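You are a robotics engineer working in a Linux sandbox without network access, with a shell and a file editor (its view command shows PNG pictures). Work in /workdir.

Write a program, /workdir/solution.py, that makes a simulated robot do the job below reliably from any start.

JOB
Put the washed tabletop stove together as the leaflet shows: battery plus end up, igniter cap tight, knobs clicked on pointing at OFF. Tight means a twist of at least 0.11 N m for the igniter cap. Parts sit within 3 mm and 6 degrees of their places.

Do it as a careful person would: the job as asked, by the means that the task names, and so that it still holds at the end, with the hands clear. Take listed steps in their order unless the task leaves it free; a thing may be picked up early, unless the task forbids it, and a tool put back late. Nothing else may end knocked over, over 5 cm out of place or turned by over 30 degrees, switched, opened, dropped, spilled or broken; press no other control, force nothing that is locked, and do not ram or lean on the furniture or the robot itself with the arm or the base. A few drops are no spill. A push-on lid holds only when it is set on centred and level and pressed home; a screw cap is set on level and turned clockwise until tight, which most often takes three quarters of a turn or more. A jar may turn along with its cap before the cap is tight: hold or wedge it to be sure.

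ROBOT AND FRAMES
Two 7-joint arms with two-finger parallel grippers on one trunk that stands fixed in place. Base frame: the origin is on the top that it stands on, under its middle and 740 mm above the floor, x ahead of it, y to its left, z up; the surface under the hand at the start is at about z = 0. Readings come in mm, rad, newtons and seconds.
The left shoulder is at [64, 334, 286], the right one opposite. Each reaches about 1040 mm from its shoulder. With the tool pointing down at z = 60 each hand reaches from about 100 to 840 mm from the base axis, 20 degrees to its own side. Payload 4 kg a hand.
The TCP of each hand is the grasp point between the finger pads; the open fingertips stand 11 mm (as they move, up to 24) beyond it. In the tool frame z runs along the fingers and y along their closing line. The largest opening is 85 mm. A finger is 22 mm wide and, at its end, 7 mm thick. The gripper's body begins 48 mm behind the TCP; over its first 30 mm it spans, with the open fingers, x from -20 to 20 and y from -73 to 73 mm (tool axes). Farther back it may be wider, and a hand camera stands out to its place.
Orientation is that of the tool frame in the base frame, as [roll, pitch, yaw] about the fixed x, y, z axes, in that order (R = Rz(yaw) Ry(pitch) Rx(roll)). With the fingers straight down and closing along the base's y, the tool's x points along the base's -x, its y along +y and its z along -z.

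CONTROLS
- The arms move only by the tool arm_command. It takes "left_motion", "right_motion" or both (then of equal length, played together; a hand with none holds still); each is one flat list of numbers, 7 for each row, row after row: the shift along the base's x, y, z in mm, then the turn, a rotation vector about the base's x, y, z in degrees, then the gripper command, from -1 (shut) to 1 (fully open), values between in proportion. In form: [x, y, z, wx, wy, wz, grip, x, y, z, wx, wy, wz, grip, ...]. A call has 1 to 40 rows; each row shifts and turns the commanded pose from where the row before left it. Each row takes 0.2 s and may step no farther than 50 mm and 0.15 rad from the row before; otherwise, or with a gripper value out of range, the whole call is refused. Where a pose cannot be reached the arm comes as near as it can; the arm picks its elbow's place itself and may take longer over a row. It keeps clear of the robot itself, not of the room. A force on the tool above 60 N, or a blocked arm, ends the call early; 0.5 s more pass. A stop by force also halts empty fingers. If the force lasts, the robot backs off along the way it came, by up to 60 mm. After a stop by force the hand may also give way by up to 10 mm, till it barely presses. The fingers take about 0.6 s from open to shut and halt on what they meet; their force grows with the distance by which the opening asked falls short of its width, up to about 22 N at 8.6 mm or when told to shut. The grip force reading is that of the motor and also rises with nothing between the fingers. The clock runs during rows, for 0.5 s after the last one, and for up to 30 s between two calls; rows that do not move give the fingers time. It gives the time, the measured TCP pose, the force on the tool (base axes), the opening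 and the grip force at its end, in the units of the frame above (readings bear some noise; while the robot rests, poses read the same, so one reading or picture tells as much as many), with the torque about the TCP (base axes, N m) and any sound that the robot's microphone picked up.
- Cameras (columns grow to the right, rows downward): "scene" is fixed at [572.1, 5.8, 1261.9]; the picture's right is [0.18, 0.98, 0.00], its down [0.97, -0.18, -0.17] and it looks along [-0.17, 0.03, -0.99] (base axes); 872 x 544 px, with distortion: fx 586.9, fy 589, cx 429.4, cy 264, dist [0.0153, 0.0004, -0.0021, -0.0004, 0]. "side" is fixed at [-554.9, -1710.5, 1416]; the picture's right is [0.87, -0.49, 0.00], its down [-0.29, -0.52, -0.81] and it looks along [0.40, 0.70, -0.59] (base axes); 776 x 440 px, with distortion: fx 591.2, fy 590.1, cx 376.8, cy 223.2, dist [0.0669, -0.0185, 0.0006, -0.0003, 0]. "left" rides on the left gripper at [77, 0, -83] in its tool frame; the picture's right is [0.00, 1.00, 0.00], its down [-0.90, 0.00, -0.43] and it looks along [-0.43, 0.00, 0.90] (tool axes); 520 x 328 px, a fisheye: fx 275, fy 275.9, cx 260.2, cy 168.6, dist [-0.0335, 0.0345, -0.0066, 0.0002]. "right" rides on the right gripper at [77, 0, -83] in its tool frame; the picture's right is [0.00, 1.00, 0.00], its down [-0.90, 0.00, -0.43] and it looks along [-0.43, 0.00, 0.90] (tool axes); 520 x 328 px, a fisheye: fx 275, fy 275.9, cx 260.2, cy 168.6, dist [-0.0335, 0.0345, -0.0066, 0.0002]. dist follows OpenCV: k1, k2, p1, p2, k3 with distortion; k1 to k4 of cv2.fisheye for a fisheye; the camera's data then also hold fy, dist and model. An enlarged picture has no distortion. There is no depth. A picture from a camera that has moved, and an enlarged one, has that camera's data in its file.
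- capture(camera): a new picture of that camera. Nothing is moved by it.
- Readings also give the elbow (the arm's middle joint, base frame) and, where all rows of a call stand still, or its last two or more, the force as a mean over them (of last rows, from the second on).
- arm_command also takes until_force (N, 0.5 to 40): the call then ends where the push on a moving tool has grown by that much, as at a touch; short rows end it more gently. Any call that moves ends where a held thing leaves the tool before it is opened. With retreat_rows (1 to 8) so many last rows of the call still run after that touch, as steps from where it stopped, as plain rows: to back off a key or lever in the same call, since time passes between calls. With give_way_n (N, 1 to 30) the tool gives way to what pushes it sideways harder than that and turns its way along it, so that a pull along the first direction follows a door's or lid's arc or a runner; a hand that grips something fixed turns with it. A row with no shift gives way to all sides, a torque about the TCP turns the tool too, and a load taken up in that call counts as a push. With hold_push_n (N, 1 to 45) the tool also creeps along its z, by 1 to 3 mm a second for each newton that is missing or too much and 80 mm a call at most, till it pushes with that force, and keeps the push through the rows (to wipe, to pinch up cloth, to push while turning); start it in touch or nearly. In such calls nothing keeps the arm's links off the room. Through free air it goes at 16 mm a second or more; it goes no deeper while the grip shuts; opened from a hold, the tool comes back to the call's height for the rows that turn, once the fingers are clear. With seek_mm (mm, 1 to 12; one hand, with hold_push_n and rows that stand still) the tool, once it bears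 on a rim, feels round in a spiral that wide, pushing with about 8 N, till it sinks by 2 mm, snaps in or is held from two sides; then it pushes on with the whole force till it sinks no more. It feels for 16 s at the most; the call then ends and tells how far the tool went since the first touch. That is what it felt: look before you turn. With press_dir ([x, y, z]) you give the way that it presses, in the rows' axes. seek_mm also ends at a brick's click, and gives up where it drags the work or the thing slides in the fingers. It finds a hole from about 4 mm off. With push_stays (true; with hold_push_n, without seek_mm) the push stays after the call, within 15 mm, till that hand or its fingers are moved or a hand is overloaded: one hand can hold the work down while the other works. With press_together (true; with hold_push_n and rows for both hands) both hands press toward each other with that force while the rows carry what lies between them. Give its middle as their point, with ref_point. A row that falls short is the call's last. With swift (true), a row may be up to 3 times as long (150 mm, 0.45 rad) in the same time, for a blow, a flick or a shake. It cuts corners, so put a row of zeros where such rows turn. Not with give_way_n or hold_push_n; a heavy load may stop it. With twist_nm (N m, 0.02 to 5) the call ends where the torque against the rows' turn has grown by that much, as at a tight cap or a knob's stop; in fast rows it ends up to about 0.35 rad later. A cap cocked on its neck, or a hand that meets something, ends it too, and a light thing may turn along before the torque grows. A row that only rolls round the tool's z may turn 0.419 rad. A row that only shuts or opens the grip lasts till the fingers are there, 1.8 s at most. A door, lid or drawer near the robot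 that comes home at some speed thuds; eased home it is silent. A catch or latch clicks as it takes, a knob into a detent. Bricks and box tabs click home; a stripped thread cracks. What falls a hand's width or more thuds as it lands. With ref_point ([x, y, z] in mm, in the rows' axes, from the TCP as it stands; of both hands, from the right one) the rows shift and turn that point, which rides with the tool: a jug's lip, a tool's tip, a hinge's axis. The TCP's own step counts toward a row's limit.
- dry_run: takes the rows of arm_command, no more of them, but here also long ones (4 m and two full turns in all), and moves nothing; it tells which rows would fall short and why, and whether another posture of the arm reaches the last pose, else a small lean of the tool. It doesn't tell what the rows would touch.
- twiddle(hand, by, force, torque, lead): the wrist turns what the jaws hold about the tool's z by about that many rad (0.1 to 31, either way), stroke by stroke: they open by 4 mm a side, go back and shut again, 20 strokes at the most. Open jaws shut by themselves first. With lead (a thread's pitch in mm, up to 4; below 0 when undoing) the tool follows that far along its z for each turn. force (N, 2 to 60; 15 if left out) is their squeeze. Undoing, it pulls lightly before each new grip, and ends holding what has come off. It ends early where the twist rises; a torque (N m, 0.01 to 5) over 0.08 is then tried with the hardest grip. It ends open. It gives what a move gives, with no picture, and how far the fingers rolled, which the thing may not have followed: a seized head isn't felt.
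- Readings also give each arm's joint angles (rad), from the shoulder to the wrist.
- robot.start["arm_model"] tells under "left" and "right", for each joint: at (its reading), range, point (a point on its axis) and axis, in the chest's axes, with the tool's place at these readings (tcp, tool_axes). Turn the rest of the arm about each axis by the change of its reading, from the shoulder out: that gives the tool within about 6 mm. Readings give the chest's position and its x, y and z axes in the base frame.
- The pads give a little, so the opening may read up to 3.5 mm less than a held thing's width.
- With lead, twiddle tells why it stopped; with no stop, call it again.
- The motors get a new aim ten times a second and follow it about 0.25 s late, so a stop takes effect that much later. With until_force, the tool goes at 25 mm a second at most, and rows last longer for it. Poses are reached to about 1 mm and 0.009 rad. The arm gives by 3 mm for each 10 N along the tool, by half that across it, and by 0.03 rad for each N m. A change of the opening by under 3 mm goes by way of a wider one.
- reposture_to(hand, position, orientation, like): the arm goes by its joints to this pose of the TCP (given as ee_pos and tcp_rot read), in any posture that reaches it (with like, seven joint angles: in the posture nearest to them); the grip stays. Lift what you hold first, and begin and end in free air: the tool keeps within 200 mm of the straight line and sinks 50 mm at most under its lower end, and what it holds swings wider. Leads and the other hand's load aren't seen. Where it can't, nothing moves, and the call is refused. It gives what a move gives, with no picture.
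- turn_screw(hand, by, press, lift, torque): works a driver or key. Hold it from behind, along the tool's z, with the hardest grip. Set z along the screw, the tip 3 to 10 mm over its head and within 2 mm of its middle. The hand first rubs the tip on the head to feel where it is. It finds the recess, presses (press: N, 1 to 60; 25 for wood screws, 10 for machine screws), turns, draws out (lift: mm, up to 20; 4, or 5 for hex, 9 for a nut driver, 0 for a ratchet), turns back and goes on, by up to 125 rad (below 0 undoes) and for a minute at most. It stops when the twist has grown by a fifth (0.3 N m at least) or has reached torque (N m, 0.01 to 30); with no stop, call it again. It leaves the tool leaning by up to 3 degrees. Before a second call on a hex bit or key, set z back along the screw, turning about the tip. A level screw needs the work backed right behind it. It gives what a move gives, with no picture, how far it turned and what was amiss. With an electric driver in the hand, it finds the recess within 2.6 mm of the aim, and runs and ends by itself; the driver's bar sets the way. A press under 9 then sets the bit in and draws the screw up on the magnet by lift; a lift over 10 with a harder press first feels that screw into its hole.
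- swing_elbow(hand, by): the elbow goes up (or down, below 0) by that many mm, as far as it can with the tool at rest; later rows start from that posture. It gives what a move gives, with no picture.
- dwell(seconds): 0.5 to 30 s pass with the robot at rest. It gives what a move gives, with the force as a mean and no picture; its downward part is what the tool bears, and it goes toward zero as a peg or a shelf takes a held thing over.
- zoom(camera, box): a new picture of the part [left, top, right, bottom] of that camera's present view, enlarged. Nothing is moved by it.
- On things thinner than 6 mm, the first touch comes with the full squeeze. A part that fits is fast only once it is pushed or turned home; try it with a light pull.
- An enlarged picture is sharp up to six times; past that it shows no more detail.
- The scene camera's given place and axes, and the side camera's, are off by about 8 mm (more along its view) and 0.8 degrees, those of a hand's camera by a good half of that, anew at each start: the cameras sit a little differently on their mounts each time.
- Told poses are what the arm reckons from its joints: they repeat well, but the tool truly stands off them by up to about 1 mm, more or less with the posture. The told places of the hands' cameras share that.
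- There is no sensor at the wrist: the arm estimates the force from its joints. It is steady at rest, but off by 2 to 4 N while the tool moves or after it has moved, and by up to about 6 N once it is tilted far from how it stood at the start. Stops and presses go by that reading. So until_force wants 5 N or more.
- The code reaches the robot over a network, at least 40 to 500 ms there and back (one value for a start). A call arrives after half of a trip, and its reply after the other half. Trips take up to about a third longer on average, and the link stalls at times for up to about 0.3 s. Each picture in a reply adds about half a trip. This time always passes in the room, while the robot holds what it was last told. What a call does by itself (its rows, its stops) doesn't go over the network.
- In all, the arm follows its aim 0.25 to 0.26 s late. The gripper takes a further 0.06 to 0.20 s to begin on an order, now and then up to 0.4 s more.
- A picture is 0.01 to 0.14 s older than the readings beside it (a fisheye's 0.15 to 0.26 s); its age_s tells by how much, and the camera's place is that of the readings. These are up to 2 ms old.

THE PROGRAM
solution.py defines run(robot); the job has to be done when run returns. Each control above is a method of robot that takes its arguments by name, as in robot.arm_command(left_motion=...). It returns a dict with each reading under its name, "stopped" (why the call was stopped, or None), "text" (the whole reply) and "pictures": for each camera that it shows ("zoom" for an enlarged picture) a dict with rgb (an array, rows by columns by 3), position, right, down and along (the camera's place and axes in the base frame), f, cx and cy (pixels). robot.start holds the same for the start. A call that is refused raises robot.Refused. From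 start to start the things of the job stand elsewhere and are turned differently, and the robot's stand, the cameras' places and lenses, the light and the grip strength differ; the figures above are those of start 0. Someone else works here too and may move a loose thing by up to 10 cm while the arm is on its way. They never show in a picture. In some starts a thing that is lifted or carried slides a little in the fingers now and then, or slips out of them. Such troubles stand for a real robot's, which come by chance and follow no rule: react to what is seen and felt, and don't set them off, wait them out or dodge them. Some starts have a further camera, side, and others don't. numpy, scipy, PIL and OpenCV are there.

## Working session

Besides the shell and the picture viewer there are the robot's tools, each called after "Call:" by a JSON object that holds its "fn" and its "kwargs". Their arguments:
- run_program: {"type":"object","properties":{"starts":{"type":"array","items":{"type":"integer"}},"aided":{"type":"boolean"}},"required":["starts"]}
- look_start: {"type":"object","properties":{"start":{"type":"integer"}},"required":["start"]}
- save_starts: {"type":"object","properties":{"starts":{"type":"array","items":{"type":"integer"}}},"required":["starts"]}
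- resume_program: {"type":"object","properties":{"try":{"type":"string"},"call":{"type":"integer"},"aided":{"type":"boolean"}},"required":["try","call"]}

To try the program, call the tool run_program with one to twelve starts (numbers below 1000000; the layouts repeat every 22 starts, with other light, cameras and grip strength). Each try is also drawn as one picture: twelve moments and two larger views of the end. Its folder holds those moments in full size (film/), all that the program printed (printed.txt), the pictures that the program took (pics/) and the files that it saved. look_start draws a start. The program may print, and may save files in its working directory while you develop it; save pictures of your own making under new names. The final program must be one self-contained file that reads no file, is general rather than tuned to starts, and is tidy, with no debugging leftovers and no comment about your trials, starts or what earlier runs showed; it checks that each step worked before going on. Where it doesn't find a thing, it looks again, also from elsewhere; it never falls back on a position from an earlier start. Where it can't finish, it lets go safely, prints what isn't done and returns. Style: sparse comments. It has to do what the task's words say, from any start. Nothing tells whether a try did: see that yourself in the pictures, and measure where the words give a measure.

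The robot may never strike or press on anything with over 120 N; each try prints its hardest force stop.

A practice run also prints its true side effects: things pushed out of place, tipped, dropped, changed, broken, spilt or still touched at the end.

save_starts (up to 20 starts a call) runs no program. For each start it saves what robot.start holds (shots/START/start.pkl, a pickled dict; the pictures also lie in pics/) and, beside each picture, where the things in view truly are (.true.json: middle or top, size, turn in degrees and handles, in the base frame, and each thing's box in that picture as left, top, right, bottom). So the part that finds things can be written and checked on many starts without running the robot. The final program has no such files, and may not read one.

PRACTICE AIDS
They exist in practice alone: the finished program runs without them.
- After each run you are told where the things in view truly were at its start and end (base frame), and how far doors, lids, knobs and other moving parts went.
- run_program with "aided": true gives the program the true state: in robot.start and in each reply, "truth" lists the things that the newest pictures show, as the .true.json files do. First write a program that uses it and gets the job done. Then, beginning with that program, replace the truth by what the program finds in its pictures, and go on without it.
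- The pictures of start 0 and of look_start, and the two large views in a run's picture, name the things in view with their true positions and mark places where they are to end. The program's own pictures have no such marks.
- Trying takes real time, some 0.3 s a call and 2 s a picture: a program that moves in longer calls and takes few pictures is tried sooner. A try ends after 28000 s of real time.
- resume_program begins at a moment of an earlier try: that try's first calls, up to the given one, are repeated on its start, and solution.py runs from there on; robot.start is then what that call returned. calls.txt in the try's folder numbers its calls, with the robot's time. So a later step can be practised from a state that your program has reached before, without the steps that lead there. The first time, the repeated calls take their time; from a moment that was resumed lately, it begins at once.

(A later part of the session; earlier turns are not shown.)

```bash
cd /workdir && wc -l dev/p*.py && cat dev/p5_job.py
```

```text
  273 dev/p1_geom.py
  321 dev/p2_vision.py
  291 dev/p3_arm.py
  323 dev/p4_scene.py
  458 dev/p5_job.py
   47 dev/plan_test.py
 1713 total


# ---------------------------------------------------------------- the job

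Part = namedtuple('Part', 'width spare tip period entry')
Grasp = namedtuple('Grasp', 'tool opening cost')
Plan = namedtuple('Plan', 'cost arm part grasp goal aside', defaults=[()])
Hold = namedtuple('Hold', 'arm part grip')

# Width between the pads, spare opening, height of the fingertips, turn that changes nothing, way down onto the seat.
PARTS = {
    'drip pan': Part(5, 12, 6, 0, 26), 'burner head': Part(52, 12, 7, 360, 20), 'flame ring': Part(50, 12, 2.5, 0, 7),
    'burner cap': Part(52, 12, 3, 0, 8), 'pan support': Part(6, 14, 48, 90, 48), 'wok ring': Part(9, 14, 5, 90, 10),
    'battery': Part(14, 16, 36, 0, 38), 'igniter cap': Part(32, 12, 11, 0, 18), 'bezel': Part(46, 12, 2, 0, 20),
    'knob': Part(9, 14, 15, 360, 12),
}
STEPS = [(kind, shift(*spot, z)) for kind, spots, z in (
    ('drip pan', BURNERS[::-1], DECK), ('burner head', BURNERS, 73), ('flame ring', BURNERS, 93),
    ('burner cap', BURNERS, 100), ('pan support', BURNERS[::-1], DECK), ('wok ring', BURNERS[:1], 120),
    ('battery', [TUBE], 52), ('igniter cap', [TUBE], 79.4), ('bezel', STEMS, DECK), ('knob', STEMS, 77.5),
) for spot in spots]
HOVER = 65
THREAD_PITCH, THREAD_LENGTH, TIGHT = 2, 6, 0.11


def grip_frames(kind):
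    """Where on an upright part the fingers can close; x points to the camera's side."""
    if kind == 'drip pan':
        return [turn('z', a) @ shift(60) @ turn('z', side) for a in range(0, 360, 20) for side in (90, -90)]
    if kind == 'wok ring':
        return [turn('z', a + b) @ shift(56) @ turn('z', side) for a in AXES for b in (-22, 22) for side in (90, -90)]
    if kind == 'pan support':
        return [turn('z', a) @ shift(43) @ turn('z', side) for a in DIAGONALS for side in (0, 180)]
    if kind == 'knob':
        return [turn('z', a) for a in (90, -90)]
    return [turn('z', a) for a in range(0, 360, 15) if kind != 'burner head' or abs(wrap(a, 180)) > 35]


def grasps(part):
    """Tool poses in the part's frame. The hand may lean about its closing line."""
    rule, lying = PARTS[part.kind], abs(part.pose[2, 2]) < 0.5
    if lying:
        x, y, _ = carried(part.pose, [0, 0, 0.7 * part.shape.height])
        low = max(1.5, part.middle()[2] - 6)
        frames = [inv(part.pose) @ shift(x, y, low) @ turn('z', bearing(part.pose[:3, 2]) + a) for a in (0, 180)]
    else:
        flip = shift(z=part.shape.height) @ DOWN if part.pose[2, 2] < 0 else shift()
        frames = [flip @ frame @ shift(z=rule.tip) for frame in grip_frames(part.kind)]
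    leans = (0, 12, -12, 22, -22, 32, -32, 42, -42) if part.pose[2, 2] > 0.5 else (0, 45, -45, 55, -35, 62)
    options = []
    for lean, spare in product(leans, (rule.spare, 5)):
        corner = -8 * np.clip(lean / 35, -1, 1)
        hand = (shift(z=3 + (8 - abs(corner)) * np.sin(np.radians(abs(lean)))) @ turn('y', -lean) @ DOWN
                @ shift(-corner, 0, 3 - tip_length(rule.width)))
        cost = abs(lean) / 35 + (rule.spare - spare) / 16
        options += [Grasp(frame @ hand, rule.width + spare, cost) for frame in frames]
    return options


def alike(pose, period):
    return [pose @ turn('z', a) for a in range(0, 360, period or 15)]


def nearest_alike(pose, period, reference):
    angle = step_between(shift(), inv(pose) @ reference)[5]
    return pose @ turn('z', angle - wrap(angle, period) if period else angle)


class Job(Workplace):
    def __init__(self, robot):
        super().__init__(robot)
        self.plan, self.held, self.source, self.failed = None, None, None, []

    def loose(self):
        return [t for t in self.room.things if t.kind in PARTS and not t.fitted]

    def effort(self, arm, tool, opening, part):
        """How awkward it is to have the hand there and to leave upwards; infinite where it cannot be."""
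        strain = max(arm.strain(tool), arm.strain(shift(z=0.7 * HOVER) @ tool))
        if strain > 1:
            return np.inf
        q, balls = arm.posture(tool), carried(tool, hand_balls(opening))
        body = np.vstack([balls[balls[:, 3] > 14] + [0, 0, z, 2] for z in (0, 30, 60)])
        gap = min(self.room.gap(np.vstack([balls, body]), [part]), (body[:, 2] - body[:, 3]).min())
        if gap < 0:
            return np.inf
        leeway = self.room.gap(np.vstack([arm.link_balls(q), body]), among=self.room.tall_things(arm)) - 8
        if leeway < 0:
            return np.inf
        return (strain ** 2 + 1.5 * ramp(gap, 6, 0) ** 2 + ramp(leeway, 30, 0) ** 2 + 0.04 * abs(q[6])
                + 0.8 * ramp(-arm.side * tool[1, 3], 60, 360))

    def plans(self, part, goals, upright=False):
        """Ways to bring the part to one of the goals (pose, cost), the easiest first."""
        known, plans = {}, []

        def effort(arm, tool, opening):
            key = arm, opening, np.round(tool + 0.0013, 2).tobytes()
            if key not in known:
                known[key] = self.effort(arm, tool, opening, part)
            return known[key]

        for arm, grasp in product(self.calibrated, sorted(grasps(part), key=lambda g: g.cost)):
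            if len(plans) > 12 and grasp.cost > min(plan.cost for plan in plans) + 0.3:
                continue
            cost = grasp.cost + effort(arm, part.pose @ grasp.tool, grasp.opening) + 0.3 * sum(
                old.arm is arm and norm(step_between(old.grasp.tool, grasp.tool)) < 25 for old in self.failed)
            if cost < np.inf:
                release = PARTS[part.kind].width + 6
                ends = [(extra + effort(arm, goal @ grasp.tool, release), goal) for goal, extra in goals
                        if tilt_of(goal @ grasp.tool) > (175 if upright else 133)]
                plans += [Plan(cost + extra, arm, part, grasp, goal)
                          for extra, goal in sorted(ends, key=lambda end: end[0])[:2] if extra < np.inf]
        return sorted(plans, key=lambda plan: plan.cost)

    def rehearsed(self, plans):
        """The first plan with free ways to the part and on to its goal, and room for the other arm."""
        for plan in plans[:40]:
            arm, part, rule = plan.arm, plan.part, PARTS[plan.part.kind]
            start, end = part.pose @ plan.grasp.tool, plan.goal @ plan.grasp.tool
            balls = np.vstack([hand_balls(rule.width), load_balls(part.shape, inv(plan.grasp.tool))])
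            carry = plan_route(self.room, arm, arm.posture(start), start, shift(z=rule.entry + 15) @ end, balls, [part])
            fetch = carry and self.route(arm, self.raised(arm, start, HOVER))
            aside = fetch and self.parking(
                self.other(arm), np.vstack([fetch.swept, carry.swept, arm.balls(arm.posture(end))]))
            if aside is not None:
                return plan._replace(aside=aside)
        return None

    def seat_plans(self, part, seat):
        goals = [(goal, 0) for goal in alike(self.stove.pose @ seat, PARTS[part.kind].period)]
        if part.kind == 'battery':
            goals = [(shift(z=z) @ goal, z / 30) for goal, _ in goals for z in (6, 13, 20)]
        if part.kind == 'igniter cap':
            goals = [(shift(z=THREAD_LENGTH) @ goal, 0) for goal, _ in goals]
        return self.plans(part, goals, upright=part.kind in ('knob', 'igniter cap'))

    def free_spots(self, part):
        """Roomy places on the table, within the area where the parts were found."""
        room = np.min([t.distance(CELLS + [0, 0, z]) for z in (0, 60, 150) for t in
                       (self.room.mast, self.room.pillars, *self.room.things)], 0) - part.shape.reach
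        inside = np.array([cv2.pointPolygonTest(self.area, (x, y), True) for x, y, _ in CELLS])
        reach = np.min([abs(norm(CELLS[:, :2] - arm.shoulder[:2], axis=1) - 420) for arm in self.calibrated], 0)
        cost = ramp(room, 50, 15) + reach / 150 + abs(CELLS[:, 1]) / 400
        spots = []
        for i in np.argsort(cost):
            if room[i] > 15 and inside[i] > 10 and all(norm(CELLS[i, :2] - spot[:2, 3]) > 80 for spot in spots):
                spots.append(shift(*CELLS[i, :2]))
        return spots[:6]

    def relay_plan(self, part, seat=None):
        """A way to set the part down where it can be taken again for its seat."""
        for spot in self.free_spots(part):
            goals = [(goal, 0) for goal in alike(spot, 30)]
            if part.pose[2, 2] < -0.5:
                goals = [(rolled, 0) for goal, _ in goals for rolled in alike(goal @ LYING, 30)]
            elif seat is not None:
                turns = goals if PARTS[part.kind].period == 360 else goals[:1]
                onward = [self.seat_plans(Thing(part.kind, goal), seat)[:1] for goal, _ in turns]
                goals = [(goal, plans[0].cost) for (goal, _), plans in zip(goals, onward * 12) if plans]
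            plan = self.rehearsed(self.plans(part, goals))
            if plan:
                return plan
        return None

    def next_move(self, kind, seat):
        """A plan and whether it ends on the seat; if not, it shifts the part or a neighbour that is in the way."""
        parts = [t for t in self.loose() if t.kind == kind]
        parts = [t for t in parts if t.middle()[2] > DECK] or parts
        plans = sorted((plan for part in parts for plan in self.seat_plans(part, seat)), key=lambda plan: plan.cost)
        plan = self.rehearsed(plans)
        if plan:
            return plan, True
        for part in parts:
            neighbours = sorted((t for t in self.loose() if t is not part), key=lambda t: t.distance(part.middle()))
            for other in [part] + [t for t in neighbours[:2] if t.distance(part.middle()) < part.shape.reach + 40]:
                plan = self.relay_plan(other, seat if other is part else None)
                if plan:
                    return plan, False
        for part in parts:
            if not self.spot_again(self.look_over(part, self.calibrated), part, 22):
                self.disprove(part)
        raise Trouble(f'no hand can get at the {kind}')

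    def look_over(self, part, arms):
        """A close view of the part from a new side."""
        above = shift(*part.middle()) @ shift(z=part.shape.height / 2 + HOVER + 15)
        options = [(arm, above @ turn('z', heading_of(arm.tool) + angle) @ shift(aside) @ DOWN)
                   for arm, angle, aside in product(arms, (-80, 80, -45, 45, -125, 125), (0, -40, 40))]
        efforts = [self.effort(arm, tool, round(arm.width), part) + apart(tool, above) / 200 for arm, tool in options]
        if min(efforts) == np.inf:
            raise Trouble(f'no hand can get over the {part.kind}')
        arm, tool = options[np.argmin(efforts)]
        self.travel(arm, tool)
        return self.cameras[arm].look(surroundings(part, 28))

    def near(self, part, distance):
        return [t for t in self.room.things if t is not part and t.kind != 'leaflet'
                and t.distance(part.middle()) < part.shape.reach + distance]

    def spot_again(self, view, thing, reach):
        """Updates the thing's pose from a close view; False if it isn't there."""
        if thing.middle()[2] > DECK:
            found = find(view, thing.kind, [thing.pose], reach, 1, self.near(thing, 60), (3, 3, 3, 4, 4, 10))
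        else:
            found = self.find_loose(view, thing.kind, thing.middle(), reach, others=self.near(thing, 150))
        if not found or found[0].score < 0.42:
            return False
        period = PARTS[thing.kind].period if thing.kind in PARTS else 0
        thing.pose = nearest_alike(found[0].pose, period, thing.pose)
        return True

    def raised(self, arm, tool, height):
        return next((shift(z=z) @ tool for z in np.linspace(height, 0, 8) if arm.strain(shift(z=z) @ tool) < 1.1), tool)

    def pick(self, plan):
        """Takes the part up; False if it lies so differently that a new plan is needed."""
        arm, part, grasp = plan.arm, plan.part, plan.grasp
        rule, expected = PARTS[part.kind], part.pose
        self.follow(self.other(arm), plan.aside)
        arm.width = grasp.opening
        self.travel(arm, self.raised(arm, part.pose @ grasp.tool, HOVER))
        view = self.cameras[arm].look(surroundings(part, 28))
        if not self.spot_again(view, part, 22):
            self.disprove(part)
            raise Trouble(f'the {part.kind} is no longer where it was')
        for other in self.near(part, 35):
            if other.kind != 'stove' and not other.fitted and view.inside(other.middle()):
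                self.spot_again(view, other, 6)
        tool = part.pose @ grasp.tool
        if abs(step_between(expected, part.pose)).max() > 12 or self.effort(arm, tool, grasp.opening, part) == np.inf:
            return False
        arm.move(shift(z=max(30, part.shape.height - rule.tip + 5)) @ tool, mm=20, rest=1)
        arm.glide(tool, mm=5, until_force=8)
        if arm.tool[2, 3] > tool[2, 3] + 2.5:
            raise Trouble(f'the fingers met something at the {part.kind}')
        arm.grip(0)
        if not max(0.9, rule.width - 6) < arm.opening < rule.width + 3.5:
            arm.grip(grasp.opening)
            raise Trouble(f'the fingers missed the {part.kind}')
        self.held, self.source = Hold(arm, part, inv(arm.tool) @ part.pose), part.pose
        if part.middle()[2] < DECK:
            arm.glide(shift(z=24) @ arm.tool, mm=12)
        elif arm.glide(shift(z=rule.entry + 8) @ arm.tool, mm=5, until_force=10):
            self.let_go()
            raise Trouble(f'the {part.kind} does not come off the stove')
        self.check_hold()
        return True

    def check_hold(self):
        arm, part, grip = self.held
        part.pose = arm.tool @ grip
        if arm.opening < max(0.9, PARTS[part.kind].width - 12):
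            self.held = None
            raise Trouble(f'the {part.kind} slipped out of the fingers')

    def sight_load(self, view):
        """Measures how the part lies in the fingers, where it may have slid."""
        arm, part, grip = self.held
        part.pose = arm.tool @ grip
        pads = arm.tool @ shift(z=tip_length(arm.opening) - 6)
        slid = [pads @ shift(x, 0, z) @ turn('y', pitch) @ inv(pads) @ part.pose
                for x, z, pitch in product(np.arange(-12, 12.1, 1.5), np.arange(-4.5, 12.1, 1.5), range(-24, 25, 3))]
        edges = view.own_edges(part)
        edges = moved_edges(inv(part.pose), edges[view.in_sight(edges[:, :3])])
        options = []
        for pose in [part.pose, *best_poses(view, slid, edges[::len(edges) // 120 + 1], blur=0.7)[:12:4]]:
            option = Thing(part.kind, pose)
            fit([view], [option], (2, 0.5, 1.5, 1, 2, 3) if options else (0.7, 0.5, 0.4, 0.5, 0.6, 3), 2.5, frame=pads)
            option.score = appraise(view, option, paint_weight=0.3) + (0 if options else 0.04)
            options.append(option)
        best = max(options, key=lambda option: option.score)
        if best.score < 0.35:
            raise Trouble(f'the {part.kind} does not lie in the fingers as it should')
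        part.pose = best.pose
        self.held = Hold(arm, part, inv(arm.tool) @ part.pose)

    def sight_stove(self, view, part):
        """The stove's pose as this view has it, which cancels the arm's own small error there."""
        group = [Thing(t.kind, t.pose) for t in (self.stove, *(t for t in self.room.things if t.fitted))]
        fit([view], group, (0.7, 0.7, 0.3, 0.01, 0.01, 0.05), 1.8, [part])
        return group[0].pose

    def lower(self, tool, entry):
        """Lowers the held part till it bears; gives how far the hand stays above the tool pose."""
        arm = self.held.arm
        arm.move(shift(z=entry + 4) @ tool, mm=12, rest=2)
        self.check_hold()
        arm.glide(shift(z=entry + 1) @ tool, shift(z=-2) @ tool, mm=4.5, until_force=8)
        self.check_hold()
        return arm.tool[2, 3] - tool[2, 3]

    def set_down(self, goal):
        arm, part, grip = self.held
        self.travel(arm, self.raised(arm, shift(z=15) @ goal @ inv(grip), 25), part)
        self.check_hold()
        with suppress(Trouble):
            self.sight_load(self.cameras[arm].look(surroundings(part, 15)))
        self.lower(goal @ inv(self.held.grip), 20)
        self.let_go()
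        part.pose = goal

    def set_on_seat(self, goal):
        arm, part, grip = self.held
        rule = PARTS[part.kind]
        allowed = 6 if part.kind == 'knob' else 1.8
        self.travel(arm, self.raised(arm, shift(z=rule.entry + 8) @ goal @ inv(grip), 17), part)
        for feeling in (0, 3, 4):
            self.check_hold()
            view = self.cameras[arm].look(np.vstack([surroundings(part, 12), surroundings(Thing(part.kind, goal), 22)]))
            self.sight_load(view)
            seen = self.sight_stove(view, part) @ inv(self.stove.pose) @ goal
            tool = nearest_alike(seen, rule.period, part.pose) @ inv(self.held.grip)
            if self.lower(tool, rule.entry) > allowed and feeling:
                arm.rows([np.zeros(6)] * 3, hold_push_n=9, seek_mm=feeling, press_dir=[0, 0, -1])
                self.check_hold()
            if arm.tool[2, 3] - tool[2, 3] < allowed:
                return
            arm.glide(self.raised(arm, shift(z=rule.entry + 8) @ tool, 10), mm=8, rest=2)
        raise Trouble(f'the {part.kind} does not go down onto its seat')

    def let_go(self):
        arm, part, grip = self.held
        part.pose, self.held = arm.tool @ grip, None
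        arm.grip(max(arm.opening, PARTS[part.kind].width + 7))
        arm.glide(shift(z=15) @ arm.tool, self.raised(arm, arm.tool, HOVER), mm=25, rest=2)

    def click_on(self, arm):
        """Pushes the knob home till it is heard to snap on, or holds against a light pull."""
        for force in (10, 16, 24):
            heard = arm.readings['heard']
            arm.glide(shift(z=-force * 1.5) @ arm.tool, mm=2, until_force=force)
            if 'snap' in f"{heard} {arm.readings['heard']}":
                return
            home = arm.tool
            arm.glide(shift(z=3) @ home, rest=2)
            if arm.tool[2, 3] < home[2, 3] + 1.2:
                return
        raise Trouble('the knob does not click on')

    def twist_borne(self, arm):
        """The twist that the cap stands while the pads slide round it, against the reading with open fingers."""
        def twist(degrees):
            arm.roll(degrees)
            return arm.reading('wrist_torque')[2]

        free = [twist(2) for _ in range(6)]
        arm.grip(0)
        borne = [twist(4) for _ in range(9)]
        arm.grip(arm.opening + 12)
        return np.mean(borne[2:]) - np.mean(free)

    def screw_on(self, arm):
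        start, last_joint, travel = arm.tool, min(arm.joints[6], 1.9), 0
        for _ in range(5):
            stopped = arm.call('twiddle', hand=arm.name, by=22, force=15, torque=0.2, lead=THREAD_PITCH)
            arm.width = arm.opening
            travel += THREAD_PITCH * arm.readings['fingers rolled'] / (2 * np.pi)
            if stopped and travel > 0.75 * THREAD_LENGTH:
                arm.roll(np.degrees(last_joint - arm.joints[6]))
                arm.glide(pose_of(start[:3, 3] - [0, 0, THREAD_LENGTH], arm.tool[:3, :3]))
                if self.twist_borne(arm) > 1.4 * TIGHT:
                    return
            if travel > 1.6 * THREAD_LENGTH:
                break
        arm.call('twiddle', hand=arm.name, by=-25, force=20, lead=-THREAD_PITCH)
        arm.grip(0)
        raise Trouble('the igniter cap does not screw down tight')

    def is_seated(self, view, part, seat):
        home = nearest_alike(self.sight_stove(view, part) @ seat, PARTS[part.kind].period, part.pose)
        others, options = self.near(part, 60), [Thing(part.kind, home), Thing(part.kind, part.pose)]
        for option in options:
            fit([view], [option], (1, 1, 1, 1.5, 1.5, 5), 2, others)
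            option.score = appraise(view, option, others, paint_weight=0.3)
        best = options[options[1].score > options[0].score + 0.05]
        part.pose = best.pose
        off = step_between(home, best.pose)
        return best.score > 0.4 and norm(off[:3]) < 2.2 and norm(off[3:5]) < 3.5 and (
            abs(off[5]) < 4.5 or not PARTS[part.kind].period)

    def attempt(self, kind, seat):
        """Makes one move towards seating a part of that kind; tells whether one is seated."""
        self.plan, final = self.next_move(kind, seat)
        arm, part = self.plan.arm, self.plan.part
        if not self.pick(self.plan):
            return False
        if not final:
            self.set_down(self.plan.goal)
            return False
        self.set_on_seat(self.plan.goal)
        fasten = {'knob': self.click_on, 'igniter cap': self.screw_on}.get(kind)
        if fasten:
            fasten(arm)
        self.let_go()
        if (self.is_seated(self.cameras[arm].look(surroundings(part, 25)), part, seat)
                or self.is_seated(self.look_over(part, [arm]), part, seat) or fasten):
            part.pose = nearest_alike(self.stove.pose @ seat, PARTS[kind].period, part.pose)
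            part.fitted, part.score = True, 9
        return part.fitted

    def recover(self):
        """Brings the hand clear and empty, and looks afresh at what lies under it."""
        arm, part = self.plan.arm, self.plan.part
        if self.held:
            with suppress(Trouble):
                self.check_hold()
        if self.held:
            arm.glide(self.raised(arm, arm.tool, 30), mm=8, until_force=12)
            on_table = self.source[2, 3] < 60
            self.set_down(self.source if on_table else self.free_spots(part)[0] @ turn('z', yaw_of(part.pose)))
        arm.glide(self.raised(arm, arm.tool, max(20, 200 - arm.tool[2, 3])), mm=25)
        arm.width = 85
        arm.rows([np.zeros(6)] * 4)
        if part in self.room.things:
            self.room.things.remove(part)
        self.take_in(self.cameras[arm].zoom((0, 0), self.cameras[arm].size), 0.6)

    def fit_part(self, kind, seat):
        self.failed, upset = [], False
        for _ in range(9):
            try:
                if upset:
                    self.failed.append(self.plan)
                    self.recover()
                self.plan, upset = None, False
                self.unseen[:] = True
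                if not self.survey(lambda: kind not in self.missing()):
                    break
                if self.attempt(kind, seat):
                    return
            except (Trouble, self.robot.Refused) as trouble:
                print(f'Trying again: {trouble}.')
                upset = bool(self.plan)
        raise Trouble(f'a {kind} is not to be seen' if kind in self.missing() else f'the {kind} could not be fitted')

    def withdraw(self):
        if self.held:
            arm = self.held.arm
            arm.glide(shift(z=25 - arm.tool[2, 3]) @ arm.tool, mm=5, until_force=6)
            self.let_go()
        for arm in self.arms:
            arm.glide(self.raised(arm, arm.tool, max(0, 260 - arm.tool[2, 3])), mm=25)

    def work(self):
        steps = list(STEPS)
        try:
            self.find_everything()
            while steps:
                self.fit_part(*steps[0])
                steps.pop(0)
        except (Trouble, self.robot.Refused) as trouble:
            print(f'Giving up: {trouble}. Not fitted: {", ".join(kind for kind, _ in steps)}.')
        self.withdraw()


def run(robot):
    Job(robot).work()
```

```bash
cd /workdir && cat dev/p4_scene.py
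```

```text
# ---------------------------------------------------------------- getting about and finding things

COUNTS = {'drip pan': 2, 'burner head': 2, 'flame ring': 2, 'burner cap': 2, 'pan support': 2, 'wok ring': 1,
          'igniter cap': 1, 'bezel': 2, 'knob': 2, 'holder': 1, 'battery': 1}
LYING = shift(-25, 0, 7) @ turn('y', 90)
CELLS = np.array([(x, y, 10.0) for x in range(-30, 700, 35) for y in range(-800, 840, 35)])


def resting_poses(kind, spot):
    """Groups of poses in which the part may rest on the table; only the battery has more than one."""
    if kind != 'battery':
        return [[spot]]
    return [[spot], [spot @ shift(z=50) @ DOWN], [spot @ turn('z', a) @ LYING for a in range(0, 360, 24)]]


def surroundings(thing, margin):
    """Points that enclose the thing."""
    shape = thing.shape
    return carried(thing.pose, np.vstack([around(shape.radius + margin, z, 16) for z in (0, shape.height)]
                                         + [[(0, 0, -margin), (0, 0, shape.height + margin)]]))


def clash(a, b):
    """Whether two sightings cannot both be true."""
    if {a.kind, b.kind} == {'battery', 'holder'}:
        return False
    if 'stove' in (a.kind, b.kind):
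        return min(a.distance(b.middle()), b.distance(a.middle())) < 0
    return norm(a.middle() - b.middle()) < 0.85 * (a.shape.tubes[0, 3] + b.shape.tubes[0, 3]) + 4


class Workplace:
    def __init__(self, robot):
        self.robot, self.readings, self.room = robot, dict(robot.start), Room()
        self.arms = [Arm(robot, self.readings, name) for name in ('left', 'right')]
        self.scene = Camera(robot, 'scene', self.arms)
        self.cameras = {arm: Camera(robot, arm.name, self.arms, arm) for arm in self.arms}
        self.unseen = np.ones(len(CELLS), bool)
        self.stove, self.area, self.calibrated, self.disproved = None, None, [], []

    def other(self, arm):
        return self.arms[arm is self.arms[0]]

    def route(self, arm, goal, load=None):
        balls = hand_balls(round(max(arm.width, arm.opening)))
        if load:
            balls = np.vstack([balls, load_balls(load.shape, inv(arm.tool) @ load.pose)])
        return plan_route(self.room, arm, arm.joints, arm.tool, goal, balls, [load])

    def parking(self, arm, space, leeway=45):
        """Legs that take the arm away from the space that the other one needs; None if it can't get clear."""
        def room_left(q, margin):
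            balls = arm.balls(q)
            balls[:, 3] += np.minimum(margin, 10 + 10 * np.arange(len(balls)))
            return gap_between(balls[balls[:, 3] > min(margin + 6, 60)], space)

        now, neighbour = room_left(arm.joints, leeway), self.other(arm).balls()
        spots = [arm.polar_pose(arm.side * azimuth, radius, z) for azimuth in range(-30, 91, 10)
                 for radius, z in ((300, 190), (400, 200), (520, 200)) if now < 0]
        gaps = [(room_left(arm.posture(spot), leeway), spot) for spot in spots
                if self.room.gap(carried(spot, hand_balls(85))) > 0]
        for gap, spot in sorted(gaps, key=lambda pair: 0.04 * apart(pair[1], arm.tool) - min(pair[0], 65)):
            route = gap > now + 5 and room_left(arm.posture(spot), 10) > 0 and self.route(arm, spot)
            if route and gap_between(route.swept, neighbour) > min(20, gap_between(arm.balls(), neighbour) - 3):
                return route.legs + [[]] * int(room_left(route.joints, leeway) < min(0, gap - 3))
        return [] if room_left(arm.joints, 10) > 0 else None

    def follow(self, arm, legs):
        """Tells whether the arm got to the end."""
        for i, leg in enumerate(legs):
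            stopped = (i and arm.reposture(arm.tool)) or (leg and arm.glide(*leg, rest=2))
            if stopped:
                raise Trouble(stopped)
            if leg and not arm.is_at(leg[-1]):
                return False
        return True

    def travel(self, arm, goal, load=None):
        for leeway in (35, 70, 100):
            route = self.route(arm, goal, load)
            aside = route and self.parking(self.other(arm), route.swept, leeway)
            if aside is None:
                break
            self.follow(self.other(arm), aside)
            if self.follow(arm, route.legs):
                return
        raise Trouble(f'the {arm.name} arm finds no free way')

    def untangle(self):
        """Brings an arm whose shoulder starts bent backwards into the usual posture."""
        for arm in self.arms:
            if arm.joints[1] < 0:
                azimuth = bearing(arm.to_wrist(arm.tool))
                arm.reposture(arm.polar_pose(azimuth, 400, 300, 0.5 * wrap(heading_of(arm.tool) - azimuth)))

    def missing(self, trust=0.5):
        return [kind for kind, count in COUNTS.items()
                if sum(t.score >= trust for t in self.room.of_kind(kind)) < count]

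    def note(self, thing):
        """Adds a sighting, unless better ones speak against it."""
        things = self.room.things
        rivals = [t for t in things if t.kind != 'leaflet' and not t.fitted and clash(t, thing)]
        kin = sorted((t for t in self.room.of_kind(thing.kind) if t not in rivals), key=lambda t: t.score)
        if len(kin) >= COUNTS[thing.kind]:
            rivals.append(kin[0])
        if all(t.score < thing.score for t in rivals):
            things[:] = [t for t in things if t not in rivals] + [thing]

    def disprove(self, thing):
        self.room.things.remove(thing)
        self.disproved.append(thing)

    def take_in(self, view, trust):
        middle = view.point_at(view.size / 2, 0)
        reach = min(430, 0.55 * view.size.max() / view.scale(middle))
        if not self.stove:
            self.find_stove(view, shift(*middle), reach)
        for kind in self.missing(0.7):
            found = self.find_loose(view, kind, middle, reach, COUNTS[kind])
            hints = self.green_spots(view) if kind == 'battery' else []
            hints += [t.middle() for t in found if 0.3 < t.score < 0.75 and not hints]
            found += [t for hint in hints for t in self.find_loose(view, kind, hint, 20)]
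            for thing in sorted(found, key=lambda t: -t.score):
                if thing.score >= trust and not any(t.kind == kind and apart(t.pose, thing.pose) < 12
                                                    for t in self.disproved):
                    self.note(thing)
        if self.area is None:
            self.room.place_walls(25 if self.calibrated else 0)

    def green_spots(self, view):
        green = cv2.GaussianBlur(colour_match('green', view.tone), (0, 0), 3)
        peaks = np.argwhere((green == cv2.dilate(green, np.ones((41, 41), np.uint8))) & (green > 0.2))
        spots = []
        for spot in (view.point_at(peak[::-1], 15) for peak in sorted(peaks, key=lambda peak: -green[tuple(peak)])):
            if all(norm(spot - other) > 20 for other in spots):
                spots.append(spot)
        return [spot for spot in spots[:30] if self.on_table(view, Thing('battery', shift(*spot[:2])))][:4]

    def find_loose(self, view, kind, near, reach, count=1, others=()):
        others = others or self.room.of_kind('stove')
        found = [thing for poses in resting_poses(kind, shift(*near[:2]))
                 for thing in find(view, kind, poses, reach, count, others,
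                                   plausible=lambda guess: reach < 30 or self.on_table(view, guess))]
        for holder in self.room.of_kind('holder') if kind == 'battery' else ():
            if abs(holder.middle() - near)[:2].max() < reach + 10:
                found = [t for t in found if norm((t.middle() - holder.middle())[:2]) > 20]
                found += [self.in_holder(view, holder, poses[0]) for poses in resting_poses(kind, shift(z=4))[:2]]
        for thing in found:
            thing.score *= 0.8 if thing.pose[2, 2] < -0.5 else 1
        return sorted(found, key=lambda t: -t.score)

    def on_table(self, view, thing):
        ring = around(thing.shape.reach + 6, 0, 36) + thing.middle() * [1, 1, 0]
        ring = ring[view.in_sight(ring, [thing, self.room.mast, self.room.pillars, *self.room.of_kind('stove')])]
        return len(ring) > 5 and view.shows('table', ring) > 0.35

    def in_holder(self, view, holder, pose):
        battery, holder = Thing('battery', holder.pose @ pose), Thing('holder', holder.pose)
        fit([view], [battery, holder], ON_LEVEL, 4)
        fit([view], [battery], (0.3, 0.3, 0.1, 1, 1, 1), 1, [holder])
        battery.score, battery.view = appraise(view, battery, [holder]), view
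        return battery

    def find_stove(self, view, near, reach):
        for burner in find(view, 'burner', [near], reach, 2):
            if burner.score > 0.55 and not self.stove:
                wide = view.camera.look(around(300, DECK) + burner.pose[:3, 3])
                poses = [burner.pose @ turn('z', a) @ shift(-x, -y) for x, y in BURNERS for a in np.arange(0, 360, 0.5)]
                stove = Thing('stove', best_poses(wide, poses, SHAPES['stove'].marks[::2], blur=1)[0])
                fit([wide], [stove], (10, 10, 8, 0.01, 0.01, 5), 5)
                if appraise(wide, stove) > 0.62:
                    stove.score, stove.view, self.stove = 9, wide, stove
                    self.room.things[:] = [t for t in self.room.things if not clash(t, stove)] + [stove]

    def find_leaflet(self):
        """The leaflet leans back behind the stove; if it isn't seen, it may be anywhere there."""
        back = carried(self.stove.pose, self.stove.shape.marks[:, :3])[:, 0].max()
        poses = [shift(back + x, self.stove.pose[1, 3] + y) @ turn('z', yaw) @ turn('y', -60)
                 for x, y, yaw in product(range(0, 140, 5), range(-70, 71, 5), np.arange(-7.5, 8, 1.5))]
        edges = SHAPES['leaflet'].marks
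        view = self.scene.look(np.vstack([carried(pose, edges[:, :3]) for pose in poses[::97]]))
        options = [Thing('leaflet', pose) for pose in best_poses(view, poses, edges[::2], blur=2.5)[:40:5]]
        for option in options:
            fit([view], [option], (10, 10, 2, 0.1, 0.5, 3), 6)
            option.score, option.view = appraise(view, option, [self.stove]), view
        best = max(options, key=lambda option: option.score)
        self.room.things += [best] if best.score > 0.55 else [
            Thing('leaflet', shift(back + x, self.stove.pose[1, 3] + y) @ turn('y', -60))
            for x, y in product((15, 100), (-20, 20))]
        self.room.place_walls(0)

    def open_cells(self, balls):
        """The cells of the table that the scene camera sees past the robot."""
        fixed = [(*t[:2], z, t[3]) for t in (*self.room.mast.shape.tubes, *self.room.pillars.shape.tubes)
                 for z in np.arange(t[4] + t[3] / 2, t[5], t[3])]
        pixels = self.scene.pixels(CELLS)
        return (((pixels > 8) & (pixels < self.scene.size - 8)).all(1)
                & ~shaded(CELLS, self.scene.mount[:3, 3], np.vstack([fixed, *balls]), 8))

    def scan(self, done, trust, width=800):
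        """Takes enlarged scene pictures of what hasn't been seen yet."""
        pixels, visible = self.scene.pixels(CELLS), self.open_cells([arm.balls() for arm in self.arms])
        per_mm = self.scene.f / self.scene.mount[2, 3]
        half = width / 2 * per_mm * self.scene.size / self.scene.size[0]
        covers = (abs(pixels[:, None] - pixels) < half - 45 * per_mm).all(2)
        while not done():
            gains = covers @ (self.unseen * visible * self.promise())
            best = gains.argmax()
            if gains[best] < 1.5:
                return
            self.take_in(self.scene.zoom(pixels[best] - half, pixels[best] + half), trust)
            self.unseen &= ~(covers[best] & visible)

    def promise(self):
        """How likely each cell is to hold a part: they lie near one another."""
        spots = [t.middle() for t in self.room.things if t.kind != 'leaflet'] or [CELLS.mean(0)]
        nearest = norm(CELLS[:, None] - np.array(spots), axis=2).min(1)
        free = np.all([t.distance(CELLS) > 15 for t in (self.room.mast, self.room.pillars, *self.room.things)], 0)
        return free * (0.1 + ramp(nearest, 380, 180))

    def look_from_elsewhere(self, trust):
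        """Moves the arm that uncovers most for the scene camera, or sees most with its own."""
        wanted, options = self.unseen * self.promise(), []
        for arm, azimuth, radius, twist in product(self.arms, range(-90, 91, 15), (350, 480), (0, -140, 140)):
            tool = arm.polar_pose(arm.side * azimuth, radius, 230, twist)
            balls = [arm.balls(arm.posture(tool)), self.other(arm).balls()]
            pixels = self.cameras[arm].pixels(CELLS, tool) / self.cameras[arm].size
            own = ((pixels > [0.16, 0.42]) & (pixels < [0.84, 0.92])).all(1) & (arm in self.calibrated)
            gain = wanted @ (own | self.open_cells(balls))
            options.append((gain * (1 - abs(twist) / 700), wanted @ own, own, arm, tool))
        for gain, own_gain, own, arm, tool in sorted(options, key=lambda option: -option[0]):
            if gain > 0.3 and self.room.gap(carried(tool, hand_balls(85))) > 10 and self.route(arm, tool):
                arm.width = 85
                self.travel(arm, tool)
                if own_gain > 0.3:
                    self.take_in(self.cameras[arm].zoom((0, 70), self.cameras[arm].size), trust)
                    self.unseen &= ~own
                return True
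        return False

    def survey(self, done):
        for trust, width in ((0.6, 800), (0.5, 560)):
            for _ in range(8):
                self.scan(done, trust, width)
                if done() or not self.look_from_elsewhere(trust):
                    break
            if done():
                return True
            self.unseen[:], self.disproved = True, []
        return False

    def calibrate(self, arm):
        """Finds how the hand's camera sits, and the stove's exact pose, from three views of a burner."""
        camera, options, views = self.cameras[arm], [], []
        for burner in BURNERS:
            x, y, _ = carried(self.stove.pose, [*burner, 0])
            azimuth = bearing(np.array([x, y]) - arm.shoulder[:2])
            first = 1 if wrap(heading_of(arm.tool) - azimuth) > 0 else -1
            tools = [shift(x, y, z) @ turn('z', azimuth + first * twist) @ DOWN
                     for z, twist in ((170, 95), (150, 0), (150, -85))]
            gap = min(self.room.gap(carried(tool, hand_balls(85))) for tool in tools)
            options.append((max(map(arm.strain, tools)) + ramp(gap, 20, 0) + apart(tools[0], arm.tool) / 4000, tools))
        arm.width = 85
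        for tool in min(options, key=lambda option: option[0])[1]:
            if self.route(arm, tool):
                self.travel(arm, tool)
                views.append(camera.zoom(camera.size * [0.17, 0.12], camera.size * [0.83, 1]))
        if len(views) < 2:
            return
        stove = Thing('stove', self.stove.pose.copy())
        stove.pose[2, 3] = 0
        spot = min((stove.pose @ shift(*burner) for burner in BURNERS), key=lambda pose: apart(pose, arm.tool))
        sightings = [(view, b.pose[:2, 3]) for view in views for b in find(view, 'burner', [spot], 55,
                     spread=(10, 10, 8, 0.01, 0.01, 0.01))[:1] if b.score > 0.4]
        if len(sightings) < 2:
            return
        terms = np.vstack([np.c_[np.eye(2), -view.holder[:2, :2]] for view, _ in sightings])
        solved = np.linalg.lstsq(terms, np.concatenate([xy for _, xy in sightings]), rcond=None)[0]
        stove.pose = shift(*(solved[:2] - spot[:2, 3])) @ stove.pose
        told, camera.mount = camera.mount, shift(*solved[2:]) @ camera.mount
        for slack in (7, 4, 2):
            fit(views, [stove], (10, 10, 0.01, 0.01, 0.01, 2), slack, camera_spread=(5, 5, 7, 0.5, 0.5, 0.5))
        if min(appraise(view, stove) for view in views) < 0.4:
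            camera.mount = told
            return
        if not self.calibrated:
            self.align_scene(stove.pose)
        self.calibrated.append(arm)

    def align_scene(self, stove_pose):
        """Corrects the scene camera by the stove's true pose, and with it all that it has found."""
        before = self.scene.mount
        pivot, seen = stove_pose[:3, 3] - before[:3, 3], self.stove.pose[:3, 3] - before[:3, 3]
        tip = np.degrees(np.cross(seen, pivot) / norm(seen) / norm(pivot))
        self.scene.mount = nudged(before, np.r_[pivot * (1 - norm(seen) / norm(pivot)), tip])
        self.stove.pose = stove_pose
        for slack in (6, 3):
            fit([self.stove.view], [self.stove], (1e-3,) * 6, slack, camera_spread=(8, 8, 12, 0.8, 0.8, 0.8))
        for thing in self.room.things:
            if thing is not self.stove and thing.view:
                height, upright = thing.middle()[2], turn('z', -yaw_of(thing.pose)) @ thing.pose
                thing.pose = self.scene.mount @ inv(before) @ thing.pose
                middle = thing.view.onto_level(thing.middle(), height)
                thing.pose = turn('z', yaw_of(thing.pose)) @ upright
                thing.pose = shift(*(middle - thing.middle())) @ thing.pose

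    def find_everything(self):
        self.untangle()
        if not self.survey(lambda: self.stove):
            raise Trouble('the stove is not to be seen')
        self.find_leaflet()
        for arm in self.arms * 2:
            if arm not in self.calibrated:
                self.scan(lambda: not self.missing(0.7), 0.6)
                self.calibrate(arm)
        if not self.calibrated:
            raise Trouble('the hand cameras do not show the stove')
        self.room.place_walls(25)
        self.survey(lambda: not self.missing())
        self.area = cv2.convexHull(np.float32([t.middle()[:2] for t in self.room.things if t.kind != 'leaflet']))
```

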